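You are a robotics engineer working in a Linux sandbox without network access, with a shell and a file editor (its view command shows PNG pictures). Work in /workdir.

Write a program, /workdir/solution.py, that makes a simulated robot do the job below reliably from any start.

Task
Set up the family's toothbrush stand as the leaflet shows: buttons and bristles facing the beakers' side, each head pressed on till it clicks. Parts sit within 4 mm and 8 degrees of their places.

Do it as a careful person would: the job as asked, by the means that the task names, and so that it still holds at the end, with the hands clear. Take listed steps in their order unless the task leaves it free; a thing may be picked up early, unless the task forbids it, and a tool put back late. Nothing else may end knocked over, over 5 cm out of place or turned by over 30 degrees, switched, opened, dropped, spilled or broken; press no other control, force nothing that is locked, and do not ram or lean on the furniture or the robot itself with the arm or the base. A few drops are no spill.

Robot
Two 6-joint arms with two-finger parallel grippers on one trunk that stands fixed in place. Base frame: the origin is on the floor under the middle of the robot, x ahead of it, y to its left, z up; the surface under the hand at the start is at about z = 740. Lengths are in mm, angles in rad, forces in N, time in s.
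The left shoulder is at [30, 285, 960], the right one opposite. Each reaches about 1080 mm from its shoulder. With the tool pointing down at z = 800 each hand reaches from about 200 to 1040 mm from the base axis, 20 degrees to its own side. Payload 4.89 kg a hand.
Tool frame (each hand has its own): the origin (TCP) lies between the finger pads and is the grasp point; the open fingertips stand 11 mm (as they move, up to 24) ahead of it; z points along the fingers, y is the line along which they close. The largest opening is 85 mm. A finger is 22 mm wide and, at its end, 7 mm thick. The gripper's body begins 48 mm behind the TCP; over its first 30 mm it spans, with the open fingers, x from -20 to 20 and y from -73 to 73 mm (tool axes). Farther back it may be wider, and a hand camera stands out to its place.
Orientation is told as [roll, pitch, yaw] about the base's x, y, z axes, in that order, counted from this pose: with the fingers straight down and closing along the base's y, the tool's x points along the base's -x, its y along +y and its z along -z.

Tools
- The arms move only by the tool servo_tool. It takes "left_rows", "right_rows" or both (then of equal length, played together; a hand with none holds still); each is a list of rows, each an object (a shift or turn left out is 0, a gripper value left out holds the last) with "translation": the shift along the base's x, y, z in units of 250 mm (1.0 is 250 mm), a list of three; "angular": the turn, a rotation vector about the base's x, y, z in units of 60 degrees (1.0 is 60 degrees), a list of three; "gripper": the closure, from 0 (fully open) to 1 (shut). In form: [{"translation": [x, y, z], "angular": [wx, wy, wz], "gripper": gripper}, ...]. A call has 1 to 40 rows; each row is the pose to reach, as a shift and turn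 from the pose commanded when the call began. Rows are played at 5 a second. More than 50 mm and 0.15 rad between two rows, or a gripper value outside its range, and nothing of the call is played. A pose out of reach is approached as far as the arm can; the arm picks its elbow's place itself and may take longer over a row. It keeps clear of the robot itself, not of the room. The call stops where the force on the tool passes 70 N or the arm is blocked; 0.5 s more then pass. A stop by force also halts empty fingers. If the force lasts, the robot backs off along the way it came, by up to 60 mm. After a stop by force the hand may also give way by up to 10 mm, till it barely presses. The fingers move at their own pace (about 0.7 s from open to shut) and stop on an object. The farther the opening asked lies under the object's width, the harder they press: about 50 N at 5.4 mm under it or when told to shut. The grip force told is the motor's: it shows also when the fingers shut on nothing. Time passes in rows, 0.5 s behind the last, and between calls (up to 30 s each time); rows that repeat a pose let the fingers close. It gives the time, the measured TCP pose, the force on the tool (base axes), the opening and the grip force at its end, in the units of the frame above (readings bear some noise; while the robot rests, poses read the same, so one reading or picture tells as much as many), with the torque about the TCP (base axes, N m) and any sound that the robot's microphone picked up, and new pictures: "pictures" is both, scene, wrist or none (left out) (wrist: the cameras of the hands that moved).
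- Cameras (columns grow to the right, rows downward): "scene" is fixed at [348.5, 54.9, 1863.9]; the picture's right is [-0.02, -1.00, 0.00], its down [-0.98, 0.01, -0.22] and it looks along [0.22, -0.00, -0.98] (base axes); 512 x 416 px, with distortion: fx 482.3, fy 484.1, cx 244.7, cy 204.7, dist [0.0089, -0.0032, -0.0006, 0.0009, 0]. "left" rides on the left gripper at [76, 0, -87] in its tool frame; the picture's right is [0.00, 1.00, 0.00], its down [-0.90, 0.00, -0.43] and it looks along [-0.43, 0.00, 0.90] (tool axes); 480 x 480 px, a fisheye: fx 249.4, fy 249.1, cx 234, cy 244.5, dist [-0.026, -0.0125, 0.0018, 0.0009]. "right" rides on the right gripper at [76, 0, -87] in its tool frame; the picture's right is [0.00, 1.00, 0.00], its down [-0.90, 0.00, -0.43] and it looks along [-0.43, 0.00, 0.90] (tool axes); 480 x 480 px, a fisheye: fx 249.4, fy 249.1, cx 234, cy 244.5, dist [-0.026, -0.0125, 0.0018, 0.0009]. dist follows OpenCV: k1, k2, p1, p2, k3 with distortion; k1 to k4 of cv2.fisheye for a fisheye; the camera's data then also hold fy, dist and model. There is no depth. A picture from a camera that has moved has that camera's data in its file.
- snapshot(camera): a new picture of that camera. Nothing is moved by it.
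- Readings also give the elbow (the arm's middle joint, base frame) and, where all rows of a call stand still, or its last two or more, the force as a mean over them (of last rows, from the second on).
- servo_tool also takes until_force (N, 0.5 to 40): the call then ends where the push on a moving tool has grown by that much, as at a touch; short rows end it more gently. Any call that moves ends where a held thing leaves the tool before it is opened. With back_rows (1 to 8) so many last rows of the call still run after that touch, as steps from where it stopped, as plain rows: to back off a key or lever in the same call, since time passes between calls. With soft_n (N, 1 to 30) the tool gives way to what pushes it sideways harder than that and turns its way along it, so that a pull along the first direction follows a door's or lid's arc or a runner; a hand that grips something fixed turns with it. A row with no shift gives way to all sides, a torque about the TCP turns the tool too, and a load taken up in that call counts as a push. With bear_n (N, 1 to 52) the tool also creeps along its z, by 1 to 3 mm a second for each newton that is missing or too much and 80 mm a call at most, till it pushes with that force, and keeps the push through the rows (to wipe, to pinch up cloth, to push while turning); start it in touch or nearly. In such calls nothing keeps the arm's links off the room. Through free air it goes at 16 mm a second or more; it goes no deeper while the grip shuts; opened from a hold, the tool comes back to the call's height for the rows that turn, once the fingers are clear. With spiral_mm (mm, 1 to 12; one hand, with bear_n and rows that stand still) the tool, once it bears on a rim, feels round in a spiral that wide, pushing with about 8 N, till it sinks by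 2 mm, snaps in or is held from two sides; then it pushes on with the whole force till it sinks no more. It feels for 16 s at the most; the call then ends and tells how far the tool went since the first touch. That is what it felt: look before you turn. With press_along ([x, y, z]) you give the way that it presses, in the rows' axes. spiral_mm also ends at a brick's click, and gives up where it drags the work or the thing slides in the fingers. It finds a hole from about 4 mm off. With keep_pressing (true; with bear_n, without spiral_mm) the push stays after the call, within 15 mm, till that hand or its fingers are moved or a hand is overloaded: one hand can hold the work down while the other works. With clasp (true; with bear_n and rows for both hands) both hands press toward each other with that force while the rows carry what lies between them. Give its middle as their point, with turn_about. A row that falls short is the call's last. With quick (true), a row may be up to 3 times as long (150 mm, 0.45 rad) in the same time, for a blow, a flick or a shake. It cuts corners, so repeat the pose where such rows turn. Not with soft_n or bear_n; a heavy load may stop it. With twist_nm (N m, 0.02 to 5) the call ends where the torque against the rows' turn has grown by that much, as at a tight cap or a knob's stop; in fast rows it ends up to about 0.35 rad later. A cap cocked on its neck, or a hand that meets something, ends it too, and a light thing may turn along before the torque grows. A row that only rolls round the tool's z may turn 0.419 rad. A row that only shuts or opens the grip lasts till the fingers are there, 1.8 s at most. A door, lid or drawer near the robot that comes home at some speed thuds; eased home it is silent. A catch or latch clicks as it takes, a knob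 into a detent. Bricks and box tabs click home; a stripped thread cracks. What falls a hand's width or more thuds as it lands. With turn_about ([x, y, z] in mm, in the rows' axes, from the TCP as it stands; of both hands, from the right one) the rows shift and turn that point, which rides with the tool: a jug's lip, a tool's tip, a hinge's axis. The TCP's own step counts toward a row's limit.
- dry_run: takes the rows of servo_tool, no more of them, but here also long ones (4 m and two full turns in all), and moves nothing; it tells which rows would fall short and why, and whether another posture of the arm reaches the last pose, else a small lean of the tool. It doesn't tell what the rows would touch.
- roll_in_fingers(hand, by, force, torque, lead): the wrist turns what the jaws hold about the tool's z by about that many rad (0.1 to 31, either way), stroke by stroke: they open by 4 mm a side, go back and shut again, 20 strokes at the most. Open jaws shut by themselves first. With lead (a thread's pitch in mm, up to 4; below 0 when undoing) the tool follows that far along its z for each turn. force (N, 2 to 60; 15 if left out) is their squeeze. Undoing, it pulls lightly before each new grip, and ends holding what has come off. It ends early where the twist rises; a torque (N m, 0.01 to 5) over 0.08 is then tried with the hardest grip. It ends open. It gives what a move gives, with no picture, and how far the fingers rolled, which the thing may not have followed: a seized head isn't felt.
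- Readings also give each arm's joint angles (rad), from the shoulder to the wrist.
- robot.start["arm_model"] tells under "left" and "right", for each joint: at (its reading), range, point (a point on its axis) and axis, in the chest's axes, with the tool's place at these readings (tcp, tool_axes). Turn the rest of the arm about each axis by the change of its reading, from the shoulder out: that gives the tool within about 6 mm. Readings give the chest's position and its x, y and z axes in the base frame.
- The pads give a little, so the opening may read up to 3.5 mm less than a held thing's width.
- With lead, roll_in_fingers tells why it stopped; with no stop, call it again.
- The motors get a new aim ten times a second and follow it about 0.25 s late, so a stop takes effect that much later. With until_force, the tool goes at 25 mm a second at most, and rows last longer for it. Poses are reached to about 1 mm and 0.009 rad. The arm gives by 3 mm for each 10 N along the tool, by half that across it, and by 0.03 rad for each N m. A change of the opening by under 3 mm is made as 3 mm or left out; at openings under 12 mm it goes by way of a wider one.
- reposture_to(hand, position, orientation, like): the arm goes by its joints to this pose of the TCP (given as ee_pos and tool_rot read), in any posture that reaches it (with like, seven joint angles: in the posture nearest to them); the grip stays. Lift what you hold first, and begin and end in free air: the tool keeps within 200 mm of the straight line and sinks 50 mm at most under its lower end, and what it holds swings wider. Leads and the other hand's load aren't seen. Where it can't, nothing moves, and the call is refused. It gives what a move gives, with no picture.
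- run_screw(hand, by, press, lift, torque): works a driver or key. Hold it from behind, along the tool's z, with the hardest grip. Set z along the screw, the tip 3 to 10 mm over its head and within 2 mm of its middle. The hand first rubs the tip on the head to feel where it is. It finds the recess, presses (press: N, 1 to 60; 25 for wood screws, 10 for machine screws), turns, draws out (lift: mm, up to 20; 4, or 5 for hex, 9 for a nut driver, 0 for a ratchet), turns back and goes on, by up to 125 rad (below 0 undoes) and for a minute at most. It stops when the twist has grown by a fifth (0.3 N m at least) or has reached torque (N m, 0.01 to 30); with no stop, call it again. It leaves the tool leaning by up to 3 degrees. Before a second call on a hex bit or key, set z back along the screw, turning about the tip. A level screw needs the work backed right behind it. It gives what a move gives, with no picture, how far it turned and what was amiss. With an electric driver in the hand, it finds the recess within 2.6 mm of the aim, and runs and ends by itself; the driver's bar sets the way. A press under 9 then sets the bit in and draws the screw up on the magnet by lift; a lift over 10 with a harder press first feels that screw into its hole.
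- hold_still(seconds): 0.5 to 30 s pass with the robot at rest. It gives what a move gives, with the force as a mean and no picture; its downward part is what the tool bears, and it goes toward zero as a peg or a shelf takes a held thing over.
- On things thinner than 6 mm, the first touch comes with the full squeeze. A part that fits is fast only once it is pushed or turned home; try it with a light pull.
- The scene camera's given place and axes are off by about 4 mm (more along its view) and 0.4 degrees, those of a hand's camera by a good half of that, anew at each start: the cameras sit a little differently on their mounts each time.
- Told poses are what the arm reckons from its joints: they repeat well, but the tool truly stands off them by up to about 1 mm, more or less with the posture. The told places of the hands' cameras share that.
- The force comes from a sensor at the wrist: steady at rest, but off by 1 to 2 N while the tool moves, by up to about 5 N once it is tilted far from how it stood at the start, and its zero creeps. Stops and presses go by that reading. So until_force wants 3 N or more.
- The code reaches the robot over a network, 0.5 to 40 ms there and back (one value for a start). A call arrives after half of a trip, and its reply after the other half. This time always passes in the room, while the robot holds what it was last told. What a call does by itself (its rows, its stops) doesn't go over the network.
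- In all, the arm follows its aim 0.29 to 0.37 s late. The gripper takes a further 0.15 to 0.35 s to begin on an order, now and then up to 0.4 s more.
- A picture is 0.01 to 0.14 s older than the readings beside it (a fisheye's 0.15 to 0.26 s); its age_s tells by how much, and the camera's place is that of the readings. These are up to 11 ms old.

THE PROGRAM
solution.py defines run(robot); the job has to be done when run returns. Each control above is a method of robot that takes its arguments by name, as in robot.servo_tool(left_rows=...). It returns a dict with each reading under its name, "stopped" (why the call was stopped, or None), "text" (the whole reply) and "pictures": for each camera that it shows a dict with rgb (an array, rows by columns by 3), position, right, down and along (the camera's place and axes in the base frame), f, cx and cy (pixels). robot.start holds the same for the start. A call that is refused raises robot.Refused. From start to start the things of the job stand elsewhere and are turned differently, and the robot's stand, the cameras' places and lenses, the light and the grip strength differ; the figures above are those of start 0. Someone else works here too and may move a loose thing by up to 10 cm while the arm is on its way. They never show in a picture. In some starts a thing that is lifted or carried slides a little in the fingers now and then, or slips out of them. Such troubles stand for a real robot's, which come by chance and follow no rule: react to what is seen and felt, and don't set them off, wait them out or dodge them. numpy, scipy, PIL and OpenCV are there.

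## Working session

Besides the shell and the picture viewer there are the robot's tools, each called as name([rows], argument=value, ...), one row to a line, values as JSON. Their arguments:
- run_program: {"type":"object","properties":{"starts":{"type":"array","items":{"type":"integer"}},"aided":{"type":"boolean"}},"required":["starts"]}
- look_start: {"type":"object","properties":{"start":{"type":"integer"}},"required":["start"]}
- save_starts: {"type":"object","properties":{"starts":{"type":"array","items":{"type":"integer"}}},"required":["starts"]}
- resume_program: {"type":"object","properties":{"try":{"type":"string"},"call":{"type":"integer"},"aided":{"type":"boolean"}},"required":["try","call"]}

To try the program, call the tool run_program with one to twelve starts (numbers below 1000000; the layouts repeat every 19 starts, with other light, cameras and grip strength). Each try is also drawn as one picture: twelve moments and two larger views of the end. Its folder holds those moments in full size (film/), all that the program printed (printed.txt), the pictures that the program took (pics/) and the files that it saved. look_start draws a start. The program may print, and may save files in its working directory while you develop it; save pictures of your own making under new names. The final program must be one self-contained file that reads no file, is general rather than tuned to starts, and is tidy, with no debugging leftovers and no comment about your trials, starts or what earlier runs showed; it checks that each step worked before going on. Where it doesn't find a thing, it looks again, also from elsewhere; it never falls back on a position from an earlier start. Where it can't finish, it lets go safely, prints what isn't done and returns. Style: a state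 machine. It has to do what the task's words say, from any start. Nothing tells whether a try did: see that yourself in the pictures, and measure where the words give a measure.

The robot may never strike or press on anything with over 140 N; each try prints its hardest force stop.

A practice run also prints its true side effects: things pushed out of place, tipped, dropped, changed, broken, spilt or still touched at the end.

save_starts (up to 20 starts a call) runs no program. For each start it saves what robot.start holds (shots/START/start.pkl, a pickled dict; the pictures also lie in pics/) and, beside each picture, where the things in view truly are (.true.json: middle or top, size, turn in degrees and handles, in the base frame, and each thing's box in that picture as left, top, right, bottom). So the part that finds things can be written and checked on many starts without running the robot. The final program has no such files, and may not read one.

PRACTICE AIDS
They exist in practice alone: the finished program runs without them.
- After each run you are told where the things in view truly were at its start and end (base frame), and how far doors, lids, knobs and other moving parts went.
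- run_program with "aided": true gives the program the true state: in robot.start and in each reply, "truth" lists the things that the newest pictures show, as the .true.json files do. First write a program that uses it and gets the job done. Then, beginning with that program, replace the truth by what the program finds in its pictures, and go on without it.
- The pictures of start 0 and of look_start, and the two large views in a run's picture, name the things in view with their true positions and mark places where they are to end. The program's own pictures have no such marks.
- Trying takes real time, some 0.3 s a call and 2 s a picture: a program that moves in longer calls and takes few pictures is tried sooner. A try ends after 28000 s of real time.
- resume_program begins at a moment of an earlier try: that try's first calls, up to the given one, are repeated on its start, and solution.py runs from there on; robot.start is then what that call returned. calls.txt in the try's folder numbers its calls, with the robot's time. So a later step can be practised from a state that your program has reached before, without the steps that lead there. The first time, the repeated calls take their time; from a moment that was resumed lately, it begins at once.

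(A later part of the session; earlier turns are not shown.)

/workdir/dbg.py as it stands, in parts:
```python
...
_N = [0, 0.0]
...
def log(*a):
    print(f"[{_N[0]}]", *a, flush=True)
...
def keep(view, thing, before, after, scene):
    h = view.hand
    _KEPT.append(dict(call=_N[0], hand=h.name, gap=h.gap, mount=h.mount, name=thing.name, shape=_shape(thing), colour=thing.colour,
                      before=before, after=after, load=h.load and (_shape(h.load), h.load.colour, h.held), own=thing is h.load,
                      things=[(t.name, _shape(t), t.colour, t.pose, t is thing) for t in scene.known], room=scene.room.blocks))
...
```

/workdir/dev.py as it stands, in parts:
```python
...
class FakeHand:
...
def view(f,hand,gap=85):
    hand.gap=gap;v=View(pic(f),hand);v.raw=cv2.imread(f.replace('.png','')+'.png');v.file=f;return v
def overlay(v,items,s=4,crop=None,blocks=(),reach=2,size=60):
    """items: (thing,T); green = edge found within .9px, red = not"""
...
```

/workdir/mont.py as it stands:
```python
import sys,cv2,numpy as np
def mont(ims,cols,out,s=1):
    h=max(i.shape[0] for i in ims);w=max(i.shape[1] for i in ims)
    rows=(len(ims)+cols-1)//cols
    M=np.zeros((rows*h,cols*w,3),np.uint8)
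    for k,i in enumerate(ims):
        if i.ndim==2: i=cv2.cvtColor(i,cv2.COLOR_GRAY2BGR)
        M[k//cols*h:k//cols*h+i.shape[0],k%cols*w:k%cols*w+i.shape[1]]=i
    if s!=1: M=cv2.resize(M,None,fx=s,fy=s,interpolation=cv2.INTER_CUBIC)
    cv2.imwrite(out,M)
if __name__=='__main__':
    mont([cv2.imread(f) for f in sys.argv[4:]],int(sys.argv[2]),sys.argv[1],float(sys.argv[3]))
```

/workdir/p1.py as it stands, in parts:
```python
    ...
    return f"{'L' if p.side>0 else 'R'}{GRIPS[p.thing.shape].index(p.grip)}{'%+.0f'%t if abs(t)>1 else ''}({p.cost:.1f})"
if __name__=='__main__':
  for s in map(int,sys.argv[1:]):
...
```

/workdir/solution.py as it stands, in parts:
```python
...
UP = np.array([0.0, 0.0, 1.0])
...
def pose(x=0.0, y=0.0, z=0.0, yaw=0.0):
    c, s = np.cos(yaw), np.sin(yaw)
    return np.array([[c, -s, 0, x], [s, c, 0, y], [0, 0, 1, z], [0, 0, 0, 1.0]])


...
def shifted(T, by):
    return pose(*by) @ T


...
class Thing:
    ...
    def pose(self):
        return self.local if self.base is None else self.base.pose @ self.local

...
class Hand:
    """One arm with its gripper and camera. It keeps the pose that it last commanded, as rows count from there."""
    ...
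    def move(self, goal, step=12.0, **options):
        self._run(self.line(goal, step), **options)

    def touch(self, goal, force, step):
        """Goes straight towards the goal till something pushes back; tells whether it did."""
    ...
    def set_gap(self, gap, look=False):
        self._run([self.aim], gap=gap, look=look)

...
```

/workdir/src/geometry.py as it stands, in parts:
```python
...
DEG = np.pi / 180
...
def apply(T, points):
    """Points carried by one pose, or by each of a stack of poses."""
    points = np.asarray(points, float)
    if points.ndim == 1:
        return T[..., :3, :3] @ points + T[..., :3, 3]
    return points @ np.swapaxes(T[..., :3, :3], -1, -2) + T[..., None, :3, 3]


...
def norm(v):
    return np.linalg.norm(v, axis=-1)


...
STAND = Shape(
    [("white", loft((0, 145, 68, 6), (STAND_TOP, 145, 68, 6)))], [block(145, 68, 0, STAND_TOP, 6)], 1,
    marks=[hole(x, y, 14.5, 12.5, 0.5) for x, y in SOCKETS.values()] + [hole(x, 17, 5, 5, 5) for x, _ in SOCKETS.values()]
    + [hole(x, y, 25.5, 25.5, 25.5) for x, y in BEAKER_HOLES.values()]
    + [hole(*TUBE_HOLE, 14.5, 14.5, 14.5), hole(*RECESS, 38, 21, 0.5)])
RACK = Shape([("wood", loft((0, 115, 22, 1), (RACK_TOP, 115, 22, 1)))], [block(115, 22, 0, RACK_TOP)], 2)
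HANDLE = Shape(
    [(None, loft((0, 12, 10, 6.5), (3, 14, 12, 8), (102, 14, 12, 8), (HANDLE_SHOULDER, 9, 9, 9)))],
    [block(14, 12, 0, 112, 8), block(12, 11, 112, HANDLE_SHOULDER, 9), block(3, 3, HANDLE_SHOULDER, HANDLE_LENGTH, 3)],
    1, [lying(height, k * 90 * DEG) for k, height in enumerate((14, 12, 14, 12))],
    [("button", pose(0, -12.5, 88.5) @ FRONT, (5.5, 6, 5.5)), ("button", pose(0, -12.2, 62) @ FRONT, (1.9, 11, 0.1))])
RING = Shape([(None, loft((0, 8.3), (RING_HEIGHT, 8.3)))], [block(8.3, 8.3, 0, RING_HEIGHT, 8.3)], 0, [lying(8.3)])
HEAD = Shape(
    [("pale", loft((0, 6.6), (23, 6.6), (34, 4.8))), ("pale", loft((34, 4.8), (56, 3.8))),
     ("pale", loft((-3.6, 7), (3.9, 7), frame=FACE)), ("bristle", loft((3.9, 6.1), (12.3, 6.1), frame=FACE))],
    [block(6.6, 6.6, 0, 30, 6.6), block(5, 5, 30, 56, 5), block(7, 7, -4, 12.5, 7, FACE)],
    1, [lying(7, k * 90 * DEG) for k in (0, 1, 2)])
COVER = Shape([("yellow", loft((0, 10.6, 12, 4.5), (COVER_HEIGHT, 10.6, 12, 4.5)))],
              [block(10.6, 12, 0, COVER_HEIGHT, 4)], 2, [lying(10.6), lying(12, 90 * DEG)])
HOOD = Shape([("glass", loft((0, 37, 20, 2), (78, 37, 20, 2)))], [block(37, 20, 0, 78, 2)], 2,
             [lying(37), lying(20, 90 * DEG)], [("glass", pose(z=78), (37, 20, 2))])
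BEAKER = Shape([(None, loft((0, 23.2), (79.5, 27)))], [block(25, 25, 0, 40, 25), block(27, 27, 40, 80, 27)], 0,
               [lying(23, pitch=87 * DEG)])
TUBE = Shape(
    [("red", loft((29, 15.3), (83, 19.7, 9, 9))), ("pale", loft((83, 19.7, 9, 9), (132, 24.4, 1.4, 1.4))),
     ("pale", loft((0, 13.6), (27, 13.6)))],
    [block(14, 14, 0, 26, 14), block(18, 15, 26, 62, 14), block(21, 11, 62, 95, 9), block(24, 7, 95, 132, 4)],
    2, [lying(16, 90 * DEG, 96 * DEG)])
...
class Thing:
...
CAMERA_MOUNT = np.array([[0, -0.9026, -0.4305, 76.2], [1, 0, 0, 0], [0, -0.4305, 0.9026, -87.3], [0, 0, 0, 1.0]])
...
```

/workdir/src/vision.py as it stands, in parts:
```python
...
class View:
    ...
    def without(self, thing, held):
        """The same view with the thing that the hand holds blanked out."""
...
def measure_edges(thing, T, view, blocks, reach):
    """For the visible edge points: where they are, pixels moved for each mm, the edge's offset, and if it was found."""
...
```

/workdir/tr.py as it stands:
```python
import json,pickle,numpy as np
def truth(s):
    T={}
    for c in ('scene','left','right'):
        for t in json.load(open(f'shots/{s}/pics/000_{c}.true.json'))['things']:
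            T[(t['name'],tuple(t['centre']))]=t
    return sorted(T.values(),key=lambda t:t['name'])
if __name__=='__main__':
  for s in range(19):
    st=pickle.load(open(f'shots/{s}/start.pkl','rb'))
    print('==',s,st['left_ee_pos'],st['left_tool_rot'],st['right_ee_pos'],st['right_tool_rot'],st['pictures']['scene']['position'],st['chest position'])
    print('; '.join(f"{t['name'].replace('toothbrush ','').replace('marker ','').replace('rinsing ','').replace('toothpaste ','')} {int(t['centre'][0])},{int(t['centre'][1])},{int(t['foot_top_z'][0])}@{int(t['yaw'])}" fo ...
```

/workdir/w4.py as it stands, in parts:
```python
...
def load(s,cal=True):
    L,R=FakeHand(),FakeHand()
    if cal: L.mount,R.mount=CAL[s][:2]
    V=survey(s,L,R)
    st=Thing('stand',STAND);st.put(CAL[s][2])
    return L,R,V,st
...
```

```bash
cd /workdir && grep -v "found \[" runs/012_start0/printed.txt | cut -c1-130 | sed -n 330,372p; echo; grep -v "found \[" runs/012_start1/printed.txt | grep -E "==|insert|press|verify|TEXT|weak|grip" | cut -c1-110 | sed -n 20,140p
```

```text
[290]   press 1.2 [-0.9 -1.1  7. ] 
[291]   press -0.1 [-1.8 -1.3 13. ] 
[292]   press -0.8 [-0.9 -0.6 16.7] 
[293]   press -1.5 [-1.  -0.3 19. ] 
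[294]   ease -1.5 [3.1 2.1 3.9]
[296]   verify -0.1 0.2 0.5 / -0.3 -0.3 0.4 0.28 34 
[296] == hood left 0 0.2 0
[299]   refine hood 0.5 0.5 0.0 / -0.0 -0.0 0.1 0.92 405
[299]   trim 0.4 -0.4 -1.1 / -0.2 -0.1 -0.4 [ 0.2 -0.1  0.4]
[302] grip 40.0 23.5 [ 0.1 -0.6  0.6]
[302]   load -0.3 0.6 0.0 / -0.1 -1.0 0.3 0.7 268
[304]   load 0.9 0.0 -0.6 / -0.5 -0.3 0.0 0.62 236
[304]   refine stand 0.6 -0.4 0.0 / 0.0 -0.1 0.1 0.99 580
[304]   trim -0.0 -0.6 -0.3 / -0.0 0.2 0.2 [-0.4  0.   0.1]
[304]   miss 0.7 -0.8 83.5 / -0.6 -0.2 -0.3
[306]   load 0.8 -0.1 -0.9 / -0.3 -0.4 -0.0 0.72 272
[306]   refine stand 0.1 -0.0 0.3 / 0.0 -0.1 -0.0 1.0 545
[306]   trim 0.2 0.2 -0.4 / 0.1 -0.2 -0.1 [-0.4 -0.4 -0. ]
[306]   miss 1.4 -0.3 79.1 / -0.4 -0.6 0.1
[308]   load -0.6 0.2 0.9 / 0.3 1.4 -0.5 0.82 310
[308]   refine stand -0.4 0.6 0.5 / 0.0 -0.1 -0.0 0.99 518
[308]   trim 0.2 0.0 -0.1 / 0.1 -0.2 -0.1 [-0.3  0.3 -0.1]
[308]   miss -1.8 -0.1 12.8 / 0.3 1.2 -0.4
[310]   load -0.1 0.0 0.2 / 0.1 0.1 0.0 0.83 314
[310]   refine stand 0.4 -0.1 0.5 / 0.1 -0.1 -0.0 0.99 522
[310]   trim -0.3 -0.1 0.3 / 0.0 0.3 -0.1 [-0.1 -0.1 -0.2]
[310]   miss -0.7 0.1 11.7 / 0.0 0.4 0.1
[314]   insert [0 0] 5.1 of 7.0 [-0.1 -0.7  0.5]
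[317]   insert [1.3 0. ] -1.6 of 7.0 [ 0.1 -1.   1.3]
[319]   verify 1.4 0.3 -2.0 / -0.2 -0.2 -0.1 0.91 370 heard: snap
[319] == purple beaker left 0 1.7 0
[321]   refine purple beaker -0.2 -1.1 0.0 / -0.0 -0.0 1.8 1.0 201
[321]   trim -0.2 -0.6 -0.0 / 0.1 -0.1 0.4 [ 0.2 -0.1 -0. ]
[324] grip 53.3 18.6 [ 0.  -1.2  0.6]
[324]   load -0.7 0.6 0.0 / -0.1 -0.2 -0.4 0.94 174
[326]   load -0.7 0.5 -1.2 / -0.1 -7.8 -0.1 0.43 83
[326]   refine stand -0.5 -0.8 0.4 / 0.0 0.1 0.0 0.98 534
[326]   trim 0.4 0.5 0.3 / -0.0 -0.0 -0.0 [0.1 0.1 0.1]
[326]   miss -0.3 -0.1 31.4 / -0.1 -0.0 0.0
[328]   insert [0 0] -1.0 of 22.0 [ 0.1 -0.5  1.2]
[330]   verify -0.8 -4.4 -0.2 / -2.2 0.4 -7.5 0.66 93 heard: snap
[330] == teal beaker left 0 2.0 10
Approach: there is no free way to the teal beaker

[89] == pink ring right 0 0.0 0
[95] grip 16.4 16.9 [-0.2  0.4 -0.1]
[101]   insert [0 0] 2.4 of 29.0 [-0.4  0.   1.3]
[102]   press 2.3 [-1.3 -0.1  9.5] 
[103]   press -0.1 [-0.7  0.5  9.5] 
[106]   verify -0.9 0.6 0.5 / 0.5 0.2 1.1 0.49 21 
[106] == blue ring left 0 0.0 0
[112] grip 16.8 16.7 [-0.2  0.9 -0.1]
[120]   insert [0 0] -0.2 of 29.0 [-0.3  0.9  1. ]
[122]   verify -0.6 0.3 -0.4 / 0.9 0.3 -0.2 0.71 20 
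[122] == green ring right 0 0.0 0
[128] grip 16.8 17.3 [-0.4  0.   0. ]
[134]   insert [0 0] 1.1 of 29.0 [0.  0.8 0.5]
[136]   verify 0.1 1.3 1.2 / 0.5 -0.7 -1.5 0.52 22 
[136] == head on the pink handle right 90 0.6 0
[141] grip 13.2 26.4 [-0.1  0.7 -0.5]
[149]   insert [0 0] 12.7 of 20.0 [ 0.3  0.1 -1.1]
[150]   press 12.5 [0.3 0.  7.9] 
[151]   press 7.1 [-0.5 -0.6  8.1] 
[152]   press 5.9 [ 0.2 -0.2 15. ] 
[153]   press 3.9 [ 1.1 -0.5 21.5] 
[154]   press -0.1 [ 1.4 -0.4 23.7] 
[155]   press -5.2 [ 1.7 -0.5 23.4] 
[156]   press -10.3 [ 1.8 -0.2 24.3] 
[157]   press -12.4 [ 1.4 -1.4 28.8] 
[158]   press -17.0 [ 0.2 -0.9 31. ] heard: snap
[161]   verify -0.0 -0.8 -2.7 / -0.6 0.1 -2.8 0.54 63 heard: snap
[161] == head on the blue handle right 90 0.7 0
[166] grip 13.2 26.4 [-0.3  0.6 -0.3]
[172]   insert [0 0] 13.5 of 20.0 [-0.6  0.3 -1.2]
[173]   press 13.1 [-0.8  0.3  8. ] 
[174]   press 7.2 [-0.7  0.   7.8] 
[175]   press 6.2 [-0.1 -0.3 13.8] 
[176]   press 4.8 [ 0.6 -0.9 20.8] 
[177]   press 1.6 [ 1.3 -0.8 23.8] 
[178]   press -3.5 [ 1.7 -0.4 23.2] 
[179]   press -9.2 [ 1.1 -0.5 22.5] 
[180]   press -12.1 [ 0.6 -0.3 27.3] 
[181]   press -13.0 [ 1.  -0.6 33.9] 
[182]   press -18.0 [ 0.3 -1.7 34.9] 
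[183]   press -20.6 [ 0.4 -1.5 40.5] 
[184]   press -26.3 [ 0.  -0.7 39.2] heard: snap
[187]   verify 0.4 -0.2 -2.4 / -0.5 -0.5 1.5 0.56 68 heard: snap
[187] == head on the green handle right 90 0.6 0
[192] grip 13.2 26.0 [-0.3  0.3 -0.3]
[202]   insert [0 0] 13.5 of 20.0 [ 0.   0.1 -1.2]
[203]   press 13.1 [ 0.2 -0.4  6.9] 
[204]   press 7.8 [-0.1 -0.6  6.9] 
[205]   press 6.2 [-0.2 -1.  13.8] 
[206]   press 4.9 [ 0.9 -0.4 19.4] 
[207]   press -0.8 [ 0.8  0.2 17.9] heard: snap
[210]   verify -1.3 -0.5 -2.5 / 0.4 1.0 1.3 0.57 55 heard: snap
[210] == cover on the pink handle left 90 0.1 0
[216] grip 20.8 16.7 [-0.7  0.4  0.1]
[222]   insert [0 0] -0.2 of 24.5 [-0.8  0.9  1. ]
[224]   verify -0.2 0.3 0.4 / 1.2 0.6 -0.1 0.98 96 
[224] == cover on the blue handle left 90 0.1 0
[229] grip 20.8 16.9 [-0.7  0.8  0.1]
[237]   insert [0 0] -0.3 of 24.5 [-0.6  1.   0.5]
[239]   verify -0.4 0.3 0.0 / 1.3 0.8 0.0 1.0 98 
[239] == cover on the green handle left 90 0.2 0
[244] grip 20.8 16.9 [-0.9  0.4 -0.2]
[254]   insert [0 0] 24.5 of 24.5 [-0.7  0.6  1.1]
[257]   insert [1.3 0. ] 24.5 of 24.5 [-0.4  0.5  0.9]
[260]   insert [0.  1.3] 24.5 of 24.5 [-0.9  0.3  0.8]
[263]   insert [-1.3  0. ] 24.2 of 24.5 [-0.6  0.7  0.8]
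[266]   insert [-0.  -1.3] 24.0 of 24.5 [-0.9  0.7  0.7]
[269]   insert [2.4 0. ] 24.4 of 24.5 [-0.5  1.2  1.1]
[272]   insert [1.7 1.7] 24.2 of 24.5 [-1.1  0.8  0.7]
[275]   insert [0.  2.4] 24.3 of 24.5 [-0.9  0.7  1.6]
[278]   insert [-1.7  1.7] 24.2 of 24.5 [-0.8  0.9  0.7]
[281]   insert [-2.4  0. ] 24.1 of 24.5 [-1.1  0.9  0.7]
[284]   insert [-1.7 -1.7] -0.1 of 24.5 [-1.1  0.9  1. ]
[286]   verify 1.6 1.6 1.9 / 0.1 -0.2 0.8 1.0 92 
[286] == spare head 1 right 90 0.7 0
[292] grip 13.2 25.8 [ 0.3 -0.1 -0.5]
[296]   insert [0 0] 6.3 of 13.0 [-0.2  0.  -3.1]
[297]   press 6.2 [-1.3 -0.7  5.1] 
[298]   press 1.3 [-1.6 -1.4  6.3] 
[299]   press -0.1 [-0.7 -1.  11.8] 
[300]   press -2.5 [-0.2 -0.5 13.4] 
[301]   press -5.6 [-1.2 -0.3 14.5] heard: snap
[304]   verify 0.1 -0.2 -4.1 / 1.1 0.6 0.2 0.33 31 heard: snap
[304] == spare head 2 right 90 2.6 0
[309] grip 13.2 25.5 [-0.1  0.4  0.2]
[313]   insert [0 0] 9.4 of 13.0 [-0.1  0.   0.1]
[314]   press 7.2 [-1.1 -0.6  5.1] 
[315]   press 2.9 [-0.2  0.8  6.3] 
[316]   press 0.6 [-0.4  0.9 10.6] 
[317]   press -0.6 [-0.4  0.6 16. ] 
[318]   press -1.1 [ 0.5 -0.8 18.8] 
[322]   verify 0.0 -0.2 -1.0 / 0.1 0.1 0.3 0.3 30 
[322] == hood right 0 0.1 0
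[327] grip 39.9 16.6 [0.3 0.4 0. ]
[335]   insert [0 0] 1.8 of 7.0 [-0.1  0.4  0.9]
[336]   press 1.2 [-1.   1.8  7.1] 
[337]   press -0.1 [0.5 2.9 8.1] 
[340]   verify -1.6 -0.9 0.8 / -0.7 4.5 -0.1 0.92 371 
[340] == purple beaker left 0 1.0 10
[346] grip 52.5 17.1 [-0.9  0.7  0.3]
[354]   insert [0 0] 0.2 of 22.0 [-0.4  0.2  1. ]
[356]   verify 0.3 -0.8 0.4 / -0.8 -0.1 4.1 0.62 87 
[356] == teal beaker left 0 1.0 10
[361] grip 52.1 21.3 [-1.2  0.5  0.1]
[367]   insert [0 0] 19.0 of 22.0 [ 0.   1.  -0.9]
[370]   insert [1.3 0. ] 18.7 of 22.0 [ 0.   0.5 -1.3]
[373]   insert [0.  1.3] 20.9 of 22.0 [ 0.   0.8 -0.3]
[376]   insert [-1.3  0. ] 20.6 of 22.0 [ 0.   1.1 -0.5]
[379]   insert [-0.  -1.3] 1.1 of 22.0 [-0.9  0.9  0.6]
[381]   verify -5.3 2.3 -0.0 / 1.7 5.7 -2.0 0.58 82 
[381] == tube left 0 0.1 0
[383]   weak tube 0.27 1.0 0.45 61
[384]   weak tube 0.28 1.0 0.35 74
[394] == tube right 0 0.4 0
[395]   weak tube 0.26 1.0 0.41 44
[396]   weak tube 0.35 1.0 0.35 73
[406] == tube left 0 1.3 10
[408]   weak stand 0.52 0.34 0.49 100
[408]   weak tube 0.24 1.0 0.44 100
[411] grip 19.5 11.9 [-2.7  0.3  0.7]
[415]   insert [0 0] -1.6 of 22.0 [-2.7  0.7  2.3]
```

```bash
cd /workdir && cat > kv.py <<'E'
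"""kv.py run call[:name] ... : overlays of kept fits"""
from dev import *
SH=dict(STAND=STAND,RACK=RACK,HANDLE=HANDLE,RING=RING,HEAD=HEAD,COVER=COVER,HOOD=HOOD,BEAKER=BEAKER,TUBE=TUBE)
def brief(T): return " ".join(f"{v:.1f}" for v in T[:3,3])+" / "+" ".join(f"{v:.1f}" for v in Rotation.from_matrix(T[:3,:3]).as_rotvec()/DEG)
def kept(run): return pickle.load(open(f'runs/{run}/kept.pkl','rb'))
def rec(run,k):
    h=FakeHand();h.mount=k['mount'];h.name=k['hand']
    fs=sorted(glob.glob(f"runs/{run}/pics/*_{k['hand']}.png"),key=lambda f:int(os.path.basename(f).split('_')[0]))
    f=[f for f in fs if int(os.path.basename(f).split('_')[0])<=k['call']+OFF][-1]
    v=view(f,h,k['gap']);h.load=None
    if k['load']:
        h.load=Thing('load',SH[k['load'][0]],k['load'][1]);h.held=k['load'][2]
        if not k['own']: raw=v.raw;v=v.without(h.load,h.held)
    t=Thing(k['name'],SH[k['shape']],k['colour'])
    blocks=list(k['room'])+[b for n,s,c,T,me in k['things'] if not me for b in Thing(n,SH[s],c,T).blocks()]
    return v,t,blocks
OFF=0
if __name__=='__main__':
    run=sys.argv[1];K=kept(run);ims=[];size=int(os.environ.get('SZ',70));s=int(os.environ.get('S',3))
    for a in sys.argv[2:]:
        c,_,n=a.partition(':')
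        ks=[k for k in K if k['call']==int(c) and n in k['name']]
        v,t,b=rec(run,ks[0]);mid=apply(ks[0]['after'],t.shape.middle)
        im=overlay(v,[],s,mid,size=size) if os.environ.get('RAW') else None
        if im is not None: ims.append(im)
        im=overlay(v,[(t,ks[0]['after'])],s,mid,b,1.5,size);cv2.putText(im,a,(4,14),0,.5,(255,255,255));ims.append(im)
    mont(ims,int(os.environ.get('C',3)),'v/a.png')
E
ls runs/012_start0/pics | head -50 | tr '\n' ' '; python kv.py 012_start0 209:head 213:head 209:handle 196:head 247:head 348:beaker
```

```text
000_left.json 000_left.png 000_right.json 000_right.png 000_scene.json 000_scene.png 002_right.json 002_right.png 004_right.json 004_right.png 005_right.json 005_right.png 006_right.json 006_right.png 009_left.json 009_left.png 010_left.json 010_left.png 012_left.json 012_left.png 013_left.json 013_left.png 014_left.json 014_left.png 016_left.json 016_left.png 019_right.json 019_right.png 021_right.json 021_right.png 025_left.json 025_left.png 026_left.json 026_left.png 031_left.json 031_left.png 033_left.json 033_left.png 036_left.json 036_left.png 038_left.json 038_left.png 041_left.json 041_left.png 046_left.json 046_left.png 047_left.json 047_left.png 049_left.json 049_left.png 
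```

```bash
cd /workdir && head -24 runs/012_start0/calls.txt | tr '\n' ';'; tail -2 runs/012_start0/calls.txt; ls runs/012_start0/pics | tail -3; ls runs/012_start0/pics/*.png | wc -l; cat runs/012_start0/pics/025_left.json
```

```text
1 3.3 s servo_tool;2 6.0 s servo_tool;3 8.3 s servo_tool;4 10.4 s servo_tool;5 12.7 s servo_tool;6 14.6 s servo_tool;7 16.7 s servo_tool;8 19.1 s servo_tool;9 21.6 s servo_tool;10 23.9 s servo_tool;11 30.0 s servo_tool;12 36.0 s servo_tool;13 39.8 s servo_tool;14 43.4 s servo_tool;15 49.4 s servo_tool;16 62.7 s servo_tool;17 66.0 s servo_tool;18 68.0 s servo_tool;19 69.2 s servo_tool;20 73.2 s servo_tool;21 75.1 s servo_tool;22 77.3 s servo_tool;23 82.8 s servo_tool;24 83.9 s servo_tool;374 827.7 s servo_tool
375 830.8 s servo_tool
421_right.png
422_right.json
422_right.png
156
{"position": [675.8, 504.4, 1167.4], "right": [0.1496, 0.9887, 0.0018], "down": [0.8921, -0.1358, 0.4309], "along": [0.4263, -0.0629, -0.9024], "f": 249.4, "cx": 234.0, "cy": 244.5, "fy": 249.1, "dist": [-0.026, -0.0125, 0.0018, 0.0009], "model": "fisheye", "age_s": 0.167}
```

```bash
cd /workdir && python - <<'E'
s=open('dbg.py').read()
s=s.replace("_KEPT.append(dict(call=_N[0],","_KEPT.append(dict(call=_N[0], eye=(view.tool @ CAMERA_MOUNT)[:3, 3],")
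open('dbg.py','w').write(s)
s=open('kv.py').read()
s=s.replace('''    f=[f for f in fs if int(os.path.basename(f).split('_')[0])<=k['call']+OFF][-1]
''','''    num=lambda f:int(os.path.basename(f).split('_')[0])
    fs=[f for f in fs if k['call']<=num(f)<=k['call']*1.35+10]
    if 'eye' in k: f=min(fs,key=lambda f:norm(np.array(json.load(open(f[:-3]+'json'))['position'])-k['eye'])+1e-5*num(f))
    else:
        t=Thing('',SH[k['shape']],k['colour'])
        def sc(f):
            _,_,o,ok=measure_edges(t,k['after'],view(f,h,k['gap']),[],1.5);return (ok/(1+(o/.4)**2)).sum()
        f=max([f for f in fs if abs(num(f)-k['call']*1.13)<9],key=sc)
''')
open('kv.py','w').write(s)
E
python kv.py 012_start0 209:head 213:head 209:handle 196:head 247:head 348:beaker
```

```text
(no output)
```

View /workdir/v/a.png

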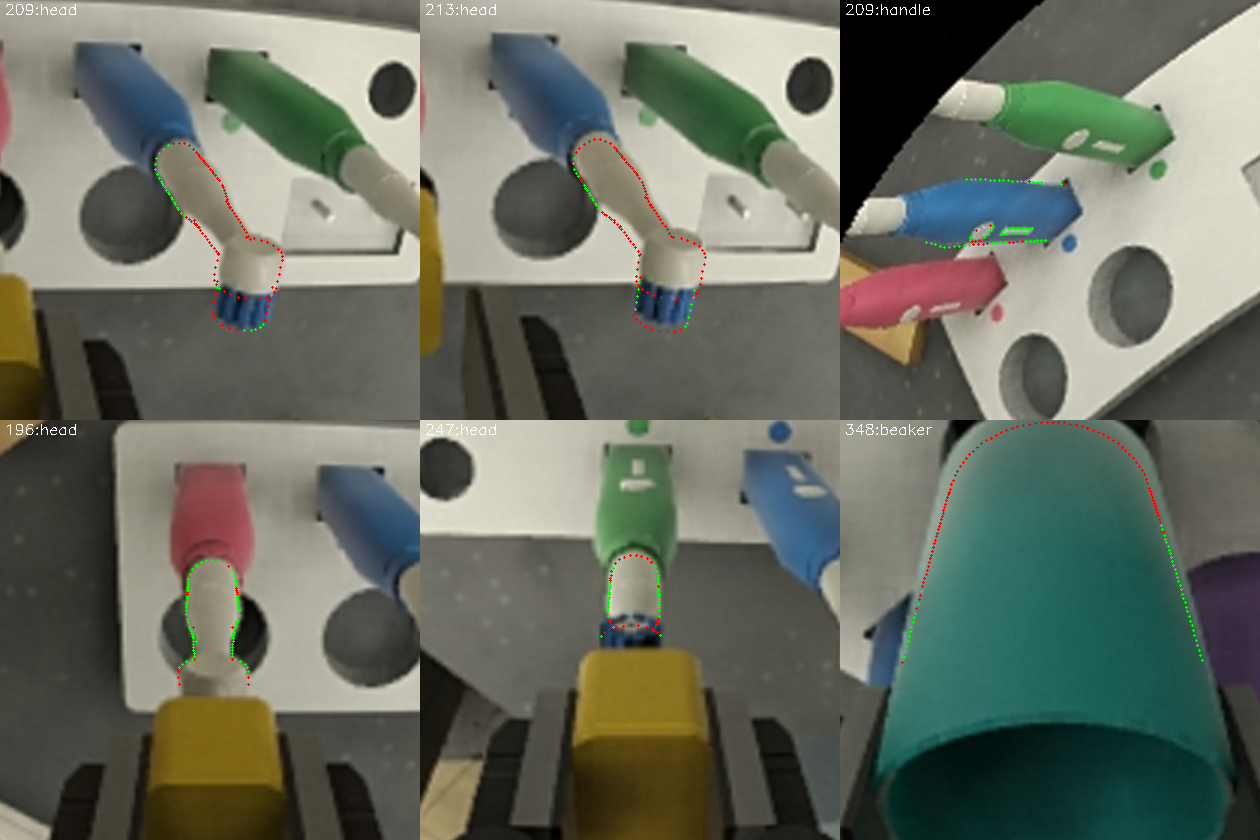

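```bash
cd /workdir && cat > exp.py <<'E'
import sys
parts=[open(f'/workdir/src/{m}.py').read() for m in ('geometry','vision','planning','motion','job')]
open('/workdir/solution.py','w').write('\n\n'.join(parts)+'\n\n'+open(sys.argv[1]).read()+'\n\n'+open('/workdir/dbg.py').read())
E
cat > e1.py <<'E'
def run(robot):
    h=Hand(robot,'left')
    def tru():
        o=robot.snapshot(camera='left')
        print([(t['name'][-9:],t['centre'],t['yaw'],t['tilt'],t['foot_top_z']) for t in o['truth'] if 'head' in t['name'] and norm(np.array(t['centre'][:2])-h.pose[:2,3])<30])
    def say(t): log(t,h.pose[:3,3],h.force,h.gap,h.squeeze,h.heard)
    say('start')
    for k in range(8):
        if h.force[2]>11: break
        h.move(shifted(h.aim,-UP*3.5),2.5);say('in')
    h.move(shifted(h.aim,UP*.45*h.force[2]),5);say('ease')
    h.set_gap(20);h.move(shifted(h.aim,UP*34),8,look=True);tru()
    h.set_gap(0,look=True);say('shut')
    h.touch(shifted(h.aim,-UP*20),5,2.5);say('touch')
    for k in range(12):
        if h.force[2]>58: break
        h.move(shifted(h.aim,[*np.clip(0.1 * h.force[:2], -0.6, 0.6),-4]),2.5,look=k%3==2);say('press')
    h.move(shifted(h.aim,UP*50),8,look=True);say('up');tru()
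E
python exp.py e1.py
```

```text
(no output)
```

resume_program(try="012_start0", call=125, aided=true)

```text
start 0: the program ran to its end; ended at 333 s after 22 calls; force stops 0; side effects: none; picture: runs/013_start0/film.png
truly, at the start (base frame, mm): toothbrush stand middle [612.0, 58.0, 760.0], turned 129.0 degrees; pink toothbrush handle middle [751.0, 493.0, 819.0], turned -99.0 degrees; pink marker ring middle [734.0, -137.0, 744.0], turned 141.0 degrees; head cover middle [547.0, 361.0, 753.0], turned 25.0 degrees; blue toothbrush handle middle [784.0, 321.0, 819.0], turned -64.0 degrees; blue marker ring middle [571.0, -188.0, 744.0], turned -80.0 degrees; head cover middle [695.0, 267.0, 753.0], turned -77.0 degrees; green toothbrush handle middle [855.0, 312.0, 819.0], turned -106.0 degrees; green marker ring middle [541.0, -253.0, 744.0], turned 99.0 degrees; head cover middle [752.0, 406.0, 753.0], turned 123.0 degrees; purple rinsing beaker middle [548.0, 429.0, 780.0], turned 78.0 degrees; teal rinsing beaker middle [824.0, 171.0, 780.0], turned -137.0 degrees; clear hood middle [499.0, -159.0, 779.0], turned 54.0 degrees; red toothpaste tube middle [534.0, -300.0, 806.0], turned -10.0 degrees; brush head middle [672.0, -148.0, 788.0], turned -106.0 degrees; brush head middle [659.0, -192.0, 788.0], turned -106.0 degrees
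truly, at the end (base frame, mm): toothbrush stand middle [612.0, 58.0, 760.0], turned 129.0 degrees; pink toothbrush handle middle [650.0, -47.0, 827.0], turned 129.0 degrees; pink marker ring middle [650.0, -47.0, 882.0], turned 138.0 degrees; head cover middle [547.0, 361.0, 753.0], turned 25.0 degrees; blue toothbrush handle middle [612.0, -1.0, 827.0], turned 129.0 degrees; blue marker ring middle [613.0, -1.0, 882.0], turned -86.0 degrees; head cover middle [695.0, 267.0, 753.0], turned -77.0 degrees; green toothbrush handle middle [574.0, 45.0, 827.0], turned 129.0 degrees; green marker ring middle [574.0, 45.0, 882.0], turned 99.0 degrees; head cover middle [752.0, 406.0, 753.0], turned 123.0 degrees; purple rinsing beaker middle [548.0, 429.0, 780.0], turned 78.0 degrees; teal rinsing beaker middle [824.0, 171.0, 780.0], turned -137.0 degrees; clear hood middle [499.0, -159.0, 779.0], turned 54.0 degrees; red toothpaste tube middle [534.0, -300.0, 806.0], turned -10.0 degrees; brush head middle [672.0, -148.0, 788.0], turned -106.0 degrees; brush head middle [659.0, -192.0, 788.0], turned -106.0 degrees
[0] start [649.4 -46.5 970.9] [-0.3 -1.2  0. ] 13.1 30.1 
[1] in [649.7 -46.7 970.9] [-0.4 -0.7  5.9] 13.1 29.4 
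[2] in [650.4 -47.  970.1] [-1.  -0.8 10.4] 13.1 29.6 
[3] in [649.9 -46.9 964.5] [ 0.4 -0.6  7. ] 13.1 30.2 
[4] in [650.  -46.9 963.7] [ 0.2 -0.7 12.2] 13.1 29.9 
[5] ease [650.1 -47.  963.7] [ 0.4 -0.5  3.1] 13.1 30.0 
[8] TEXT taken
[]
[9] shut [650.4 -46.2 996.7] [-0.4 -1.  -0.2] 0.0 39.4 
[10] touch [649.7 -46.3 985.7] [-0.2 -1.   1.3] 0.0 39.2 
[11] press [650.1 -46.7 985.6] [ 0.  -1.3  7.8] 0.0 40.1 
[12] press [650.9 -47.2 985. ] [ 0.7 -1.3 14.2] 0.0 40.1 
[13] press [651.  -47.3 984.5] [ 1.1 -1.3 20.6] 0.0 40.0 
[14] press [651.3 -47.2 983.8] [ 1.1 -1.5 25.3] 0.0 39.5 
[15] press [651.3 -47.8 978.5] [-0.1 -0.5 23.6] 0.0 39.5 heard: snap
[16] press [651.4 -47.9 978.4] [-0.4 -0.8 31.3] 0.0 39.6 heard: snap
[17] press [651.7 -48.3 978.1] [-0.5 -0.7 38. ] 0.0 39.9 heard: snap
[18] press [652.1 -48.8 977.9] [-0.4 -0.7 43.7] 0.0 39.4 heard: snap
[19] press [652.3 -49.2 977.8] [-0.4 -0.6 51. ] 0.0 39.2 heard: snap
[20] press [652.6 -49.  977.7] [-0.6 -0.4 58.5] 0.0 40.2 heard: snap
[21] up [650.2 -47.3 995.4] [-0.2 -0.7 -0.5] 0.0 39.0 heard: snap
[22] TEXT taken
[]
[22] t 332.9 cpu 1
```

```bash
cd /workdir
sed -i 's/abs(num(f)-k\[.call.\]\*1.13)<9/abs(num(f)-k["call"]*1.13)<14/' kv.py; SZ=105 S=2 python kv.py 012_start0 354:tube 359:tube 304:hood 310:hood 211:stand 264:head
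```

```text
(no output)
```

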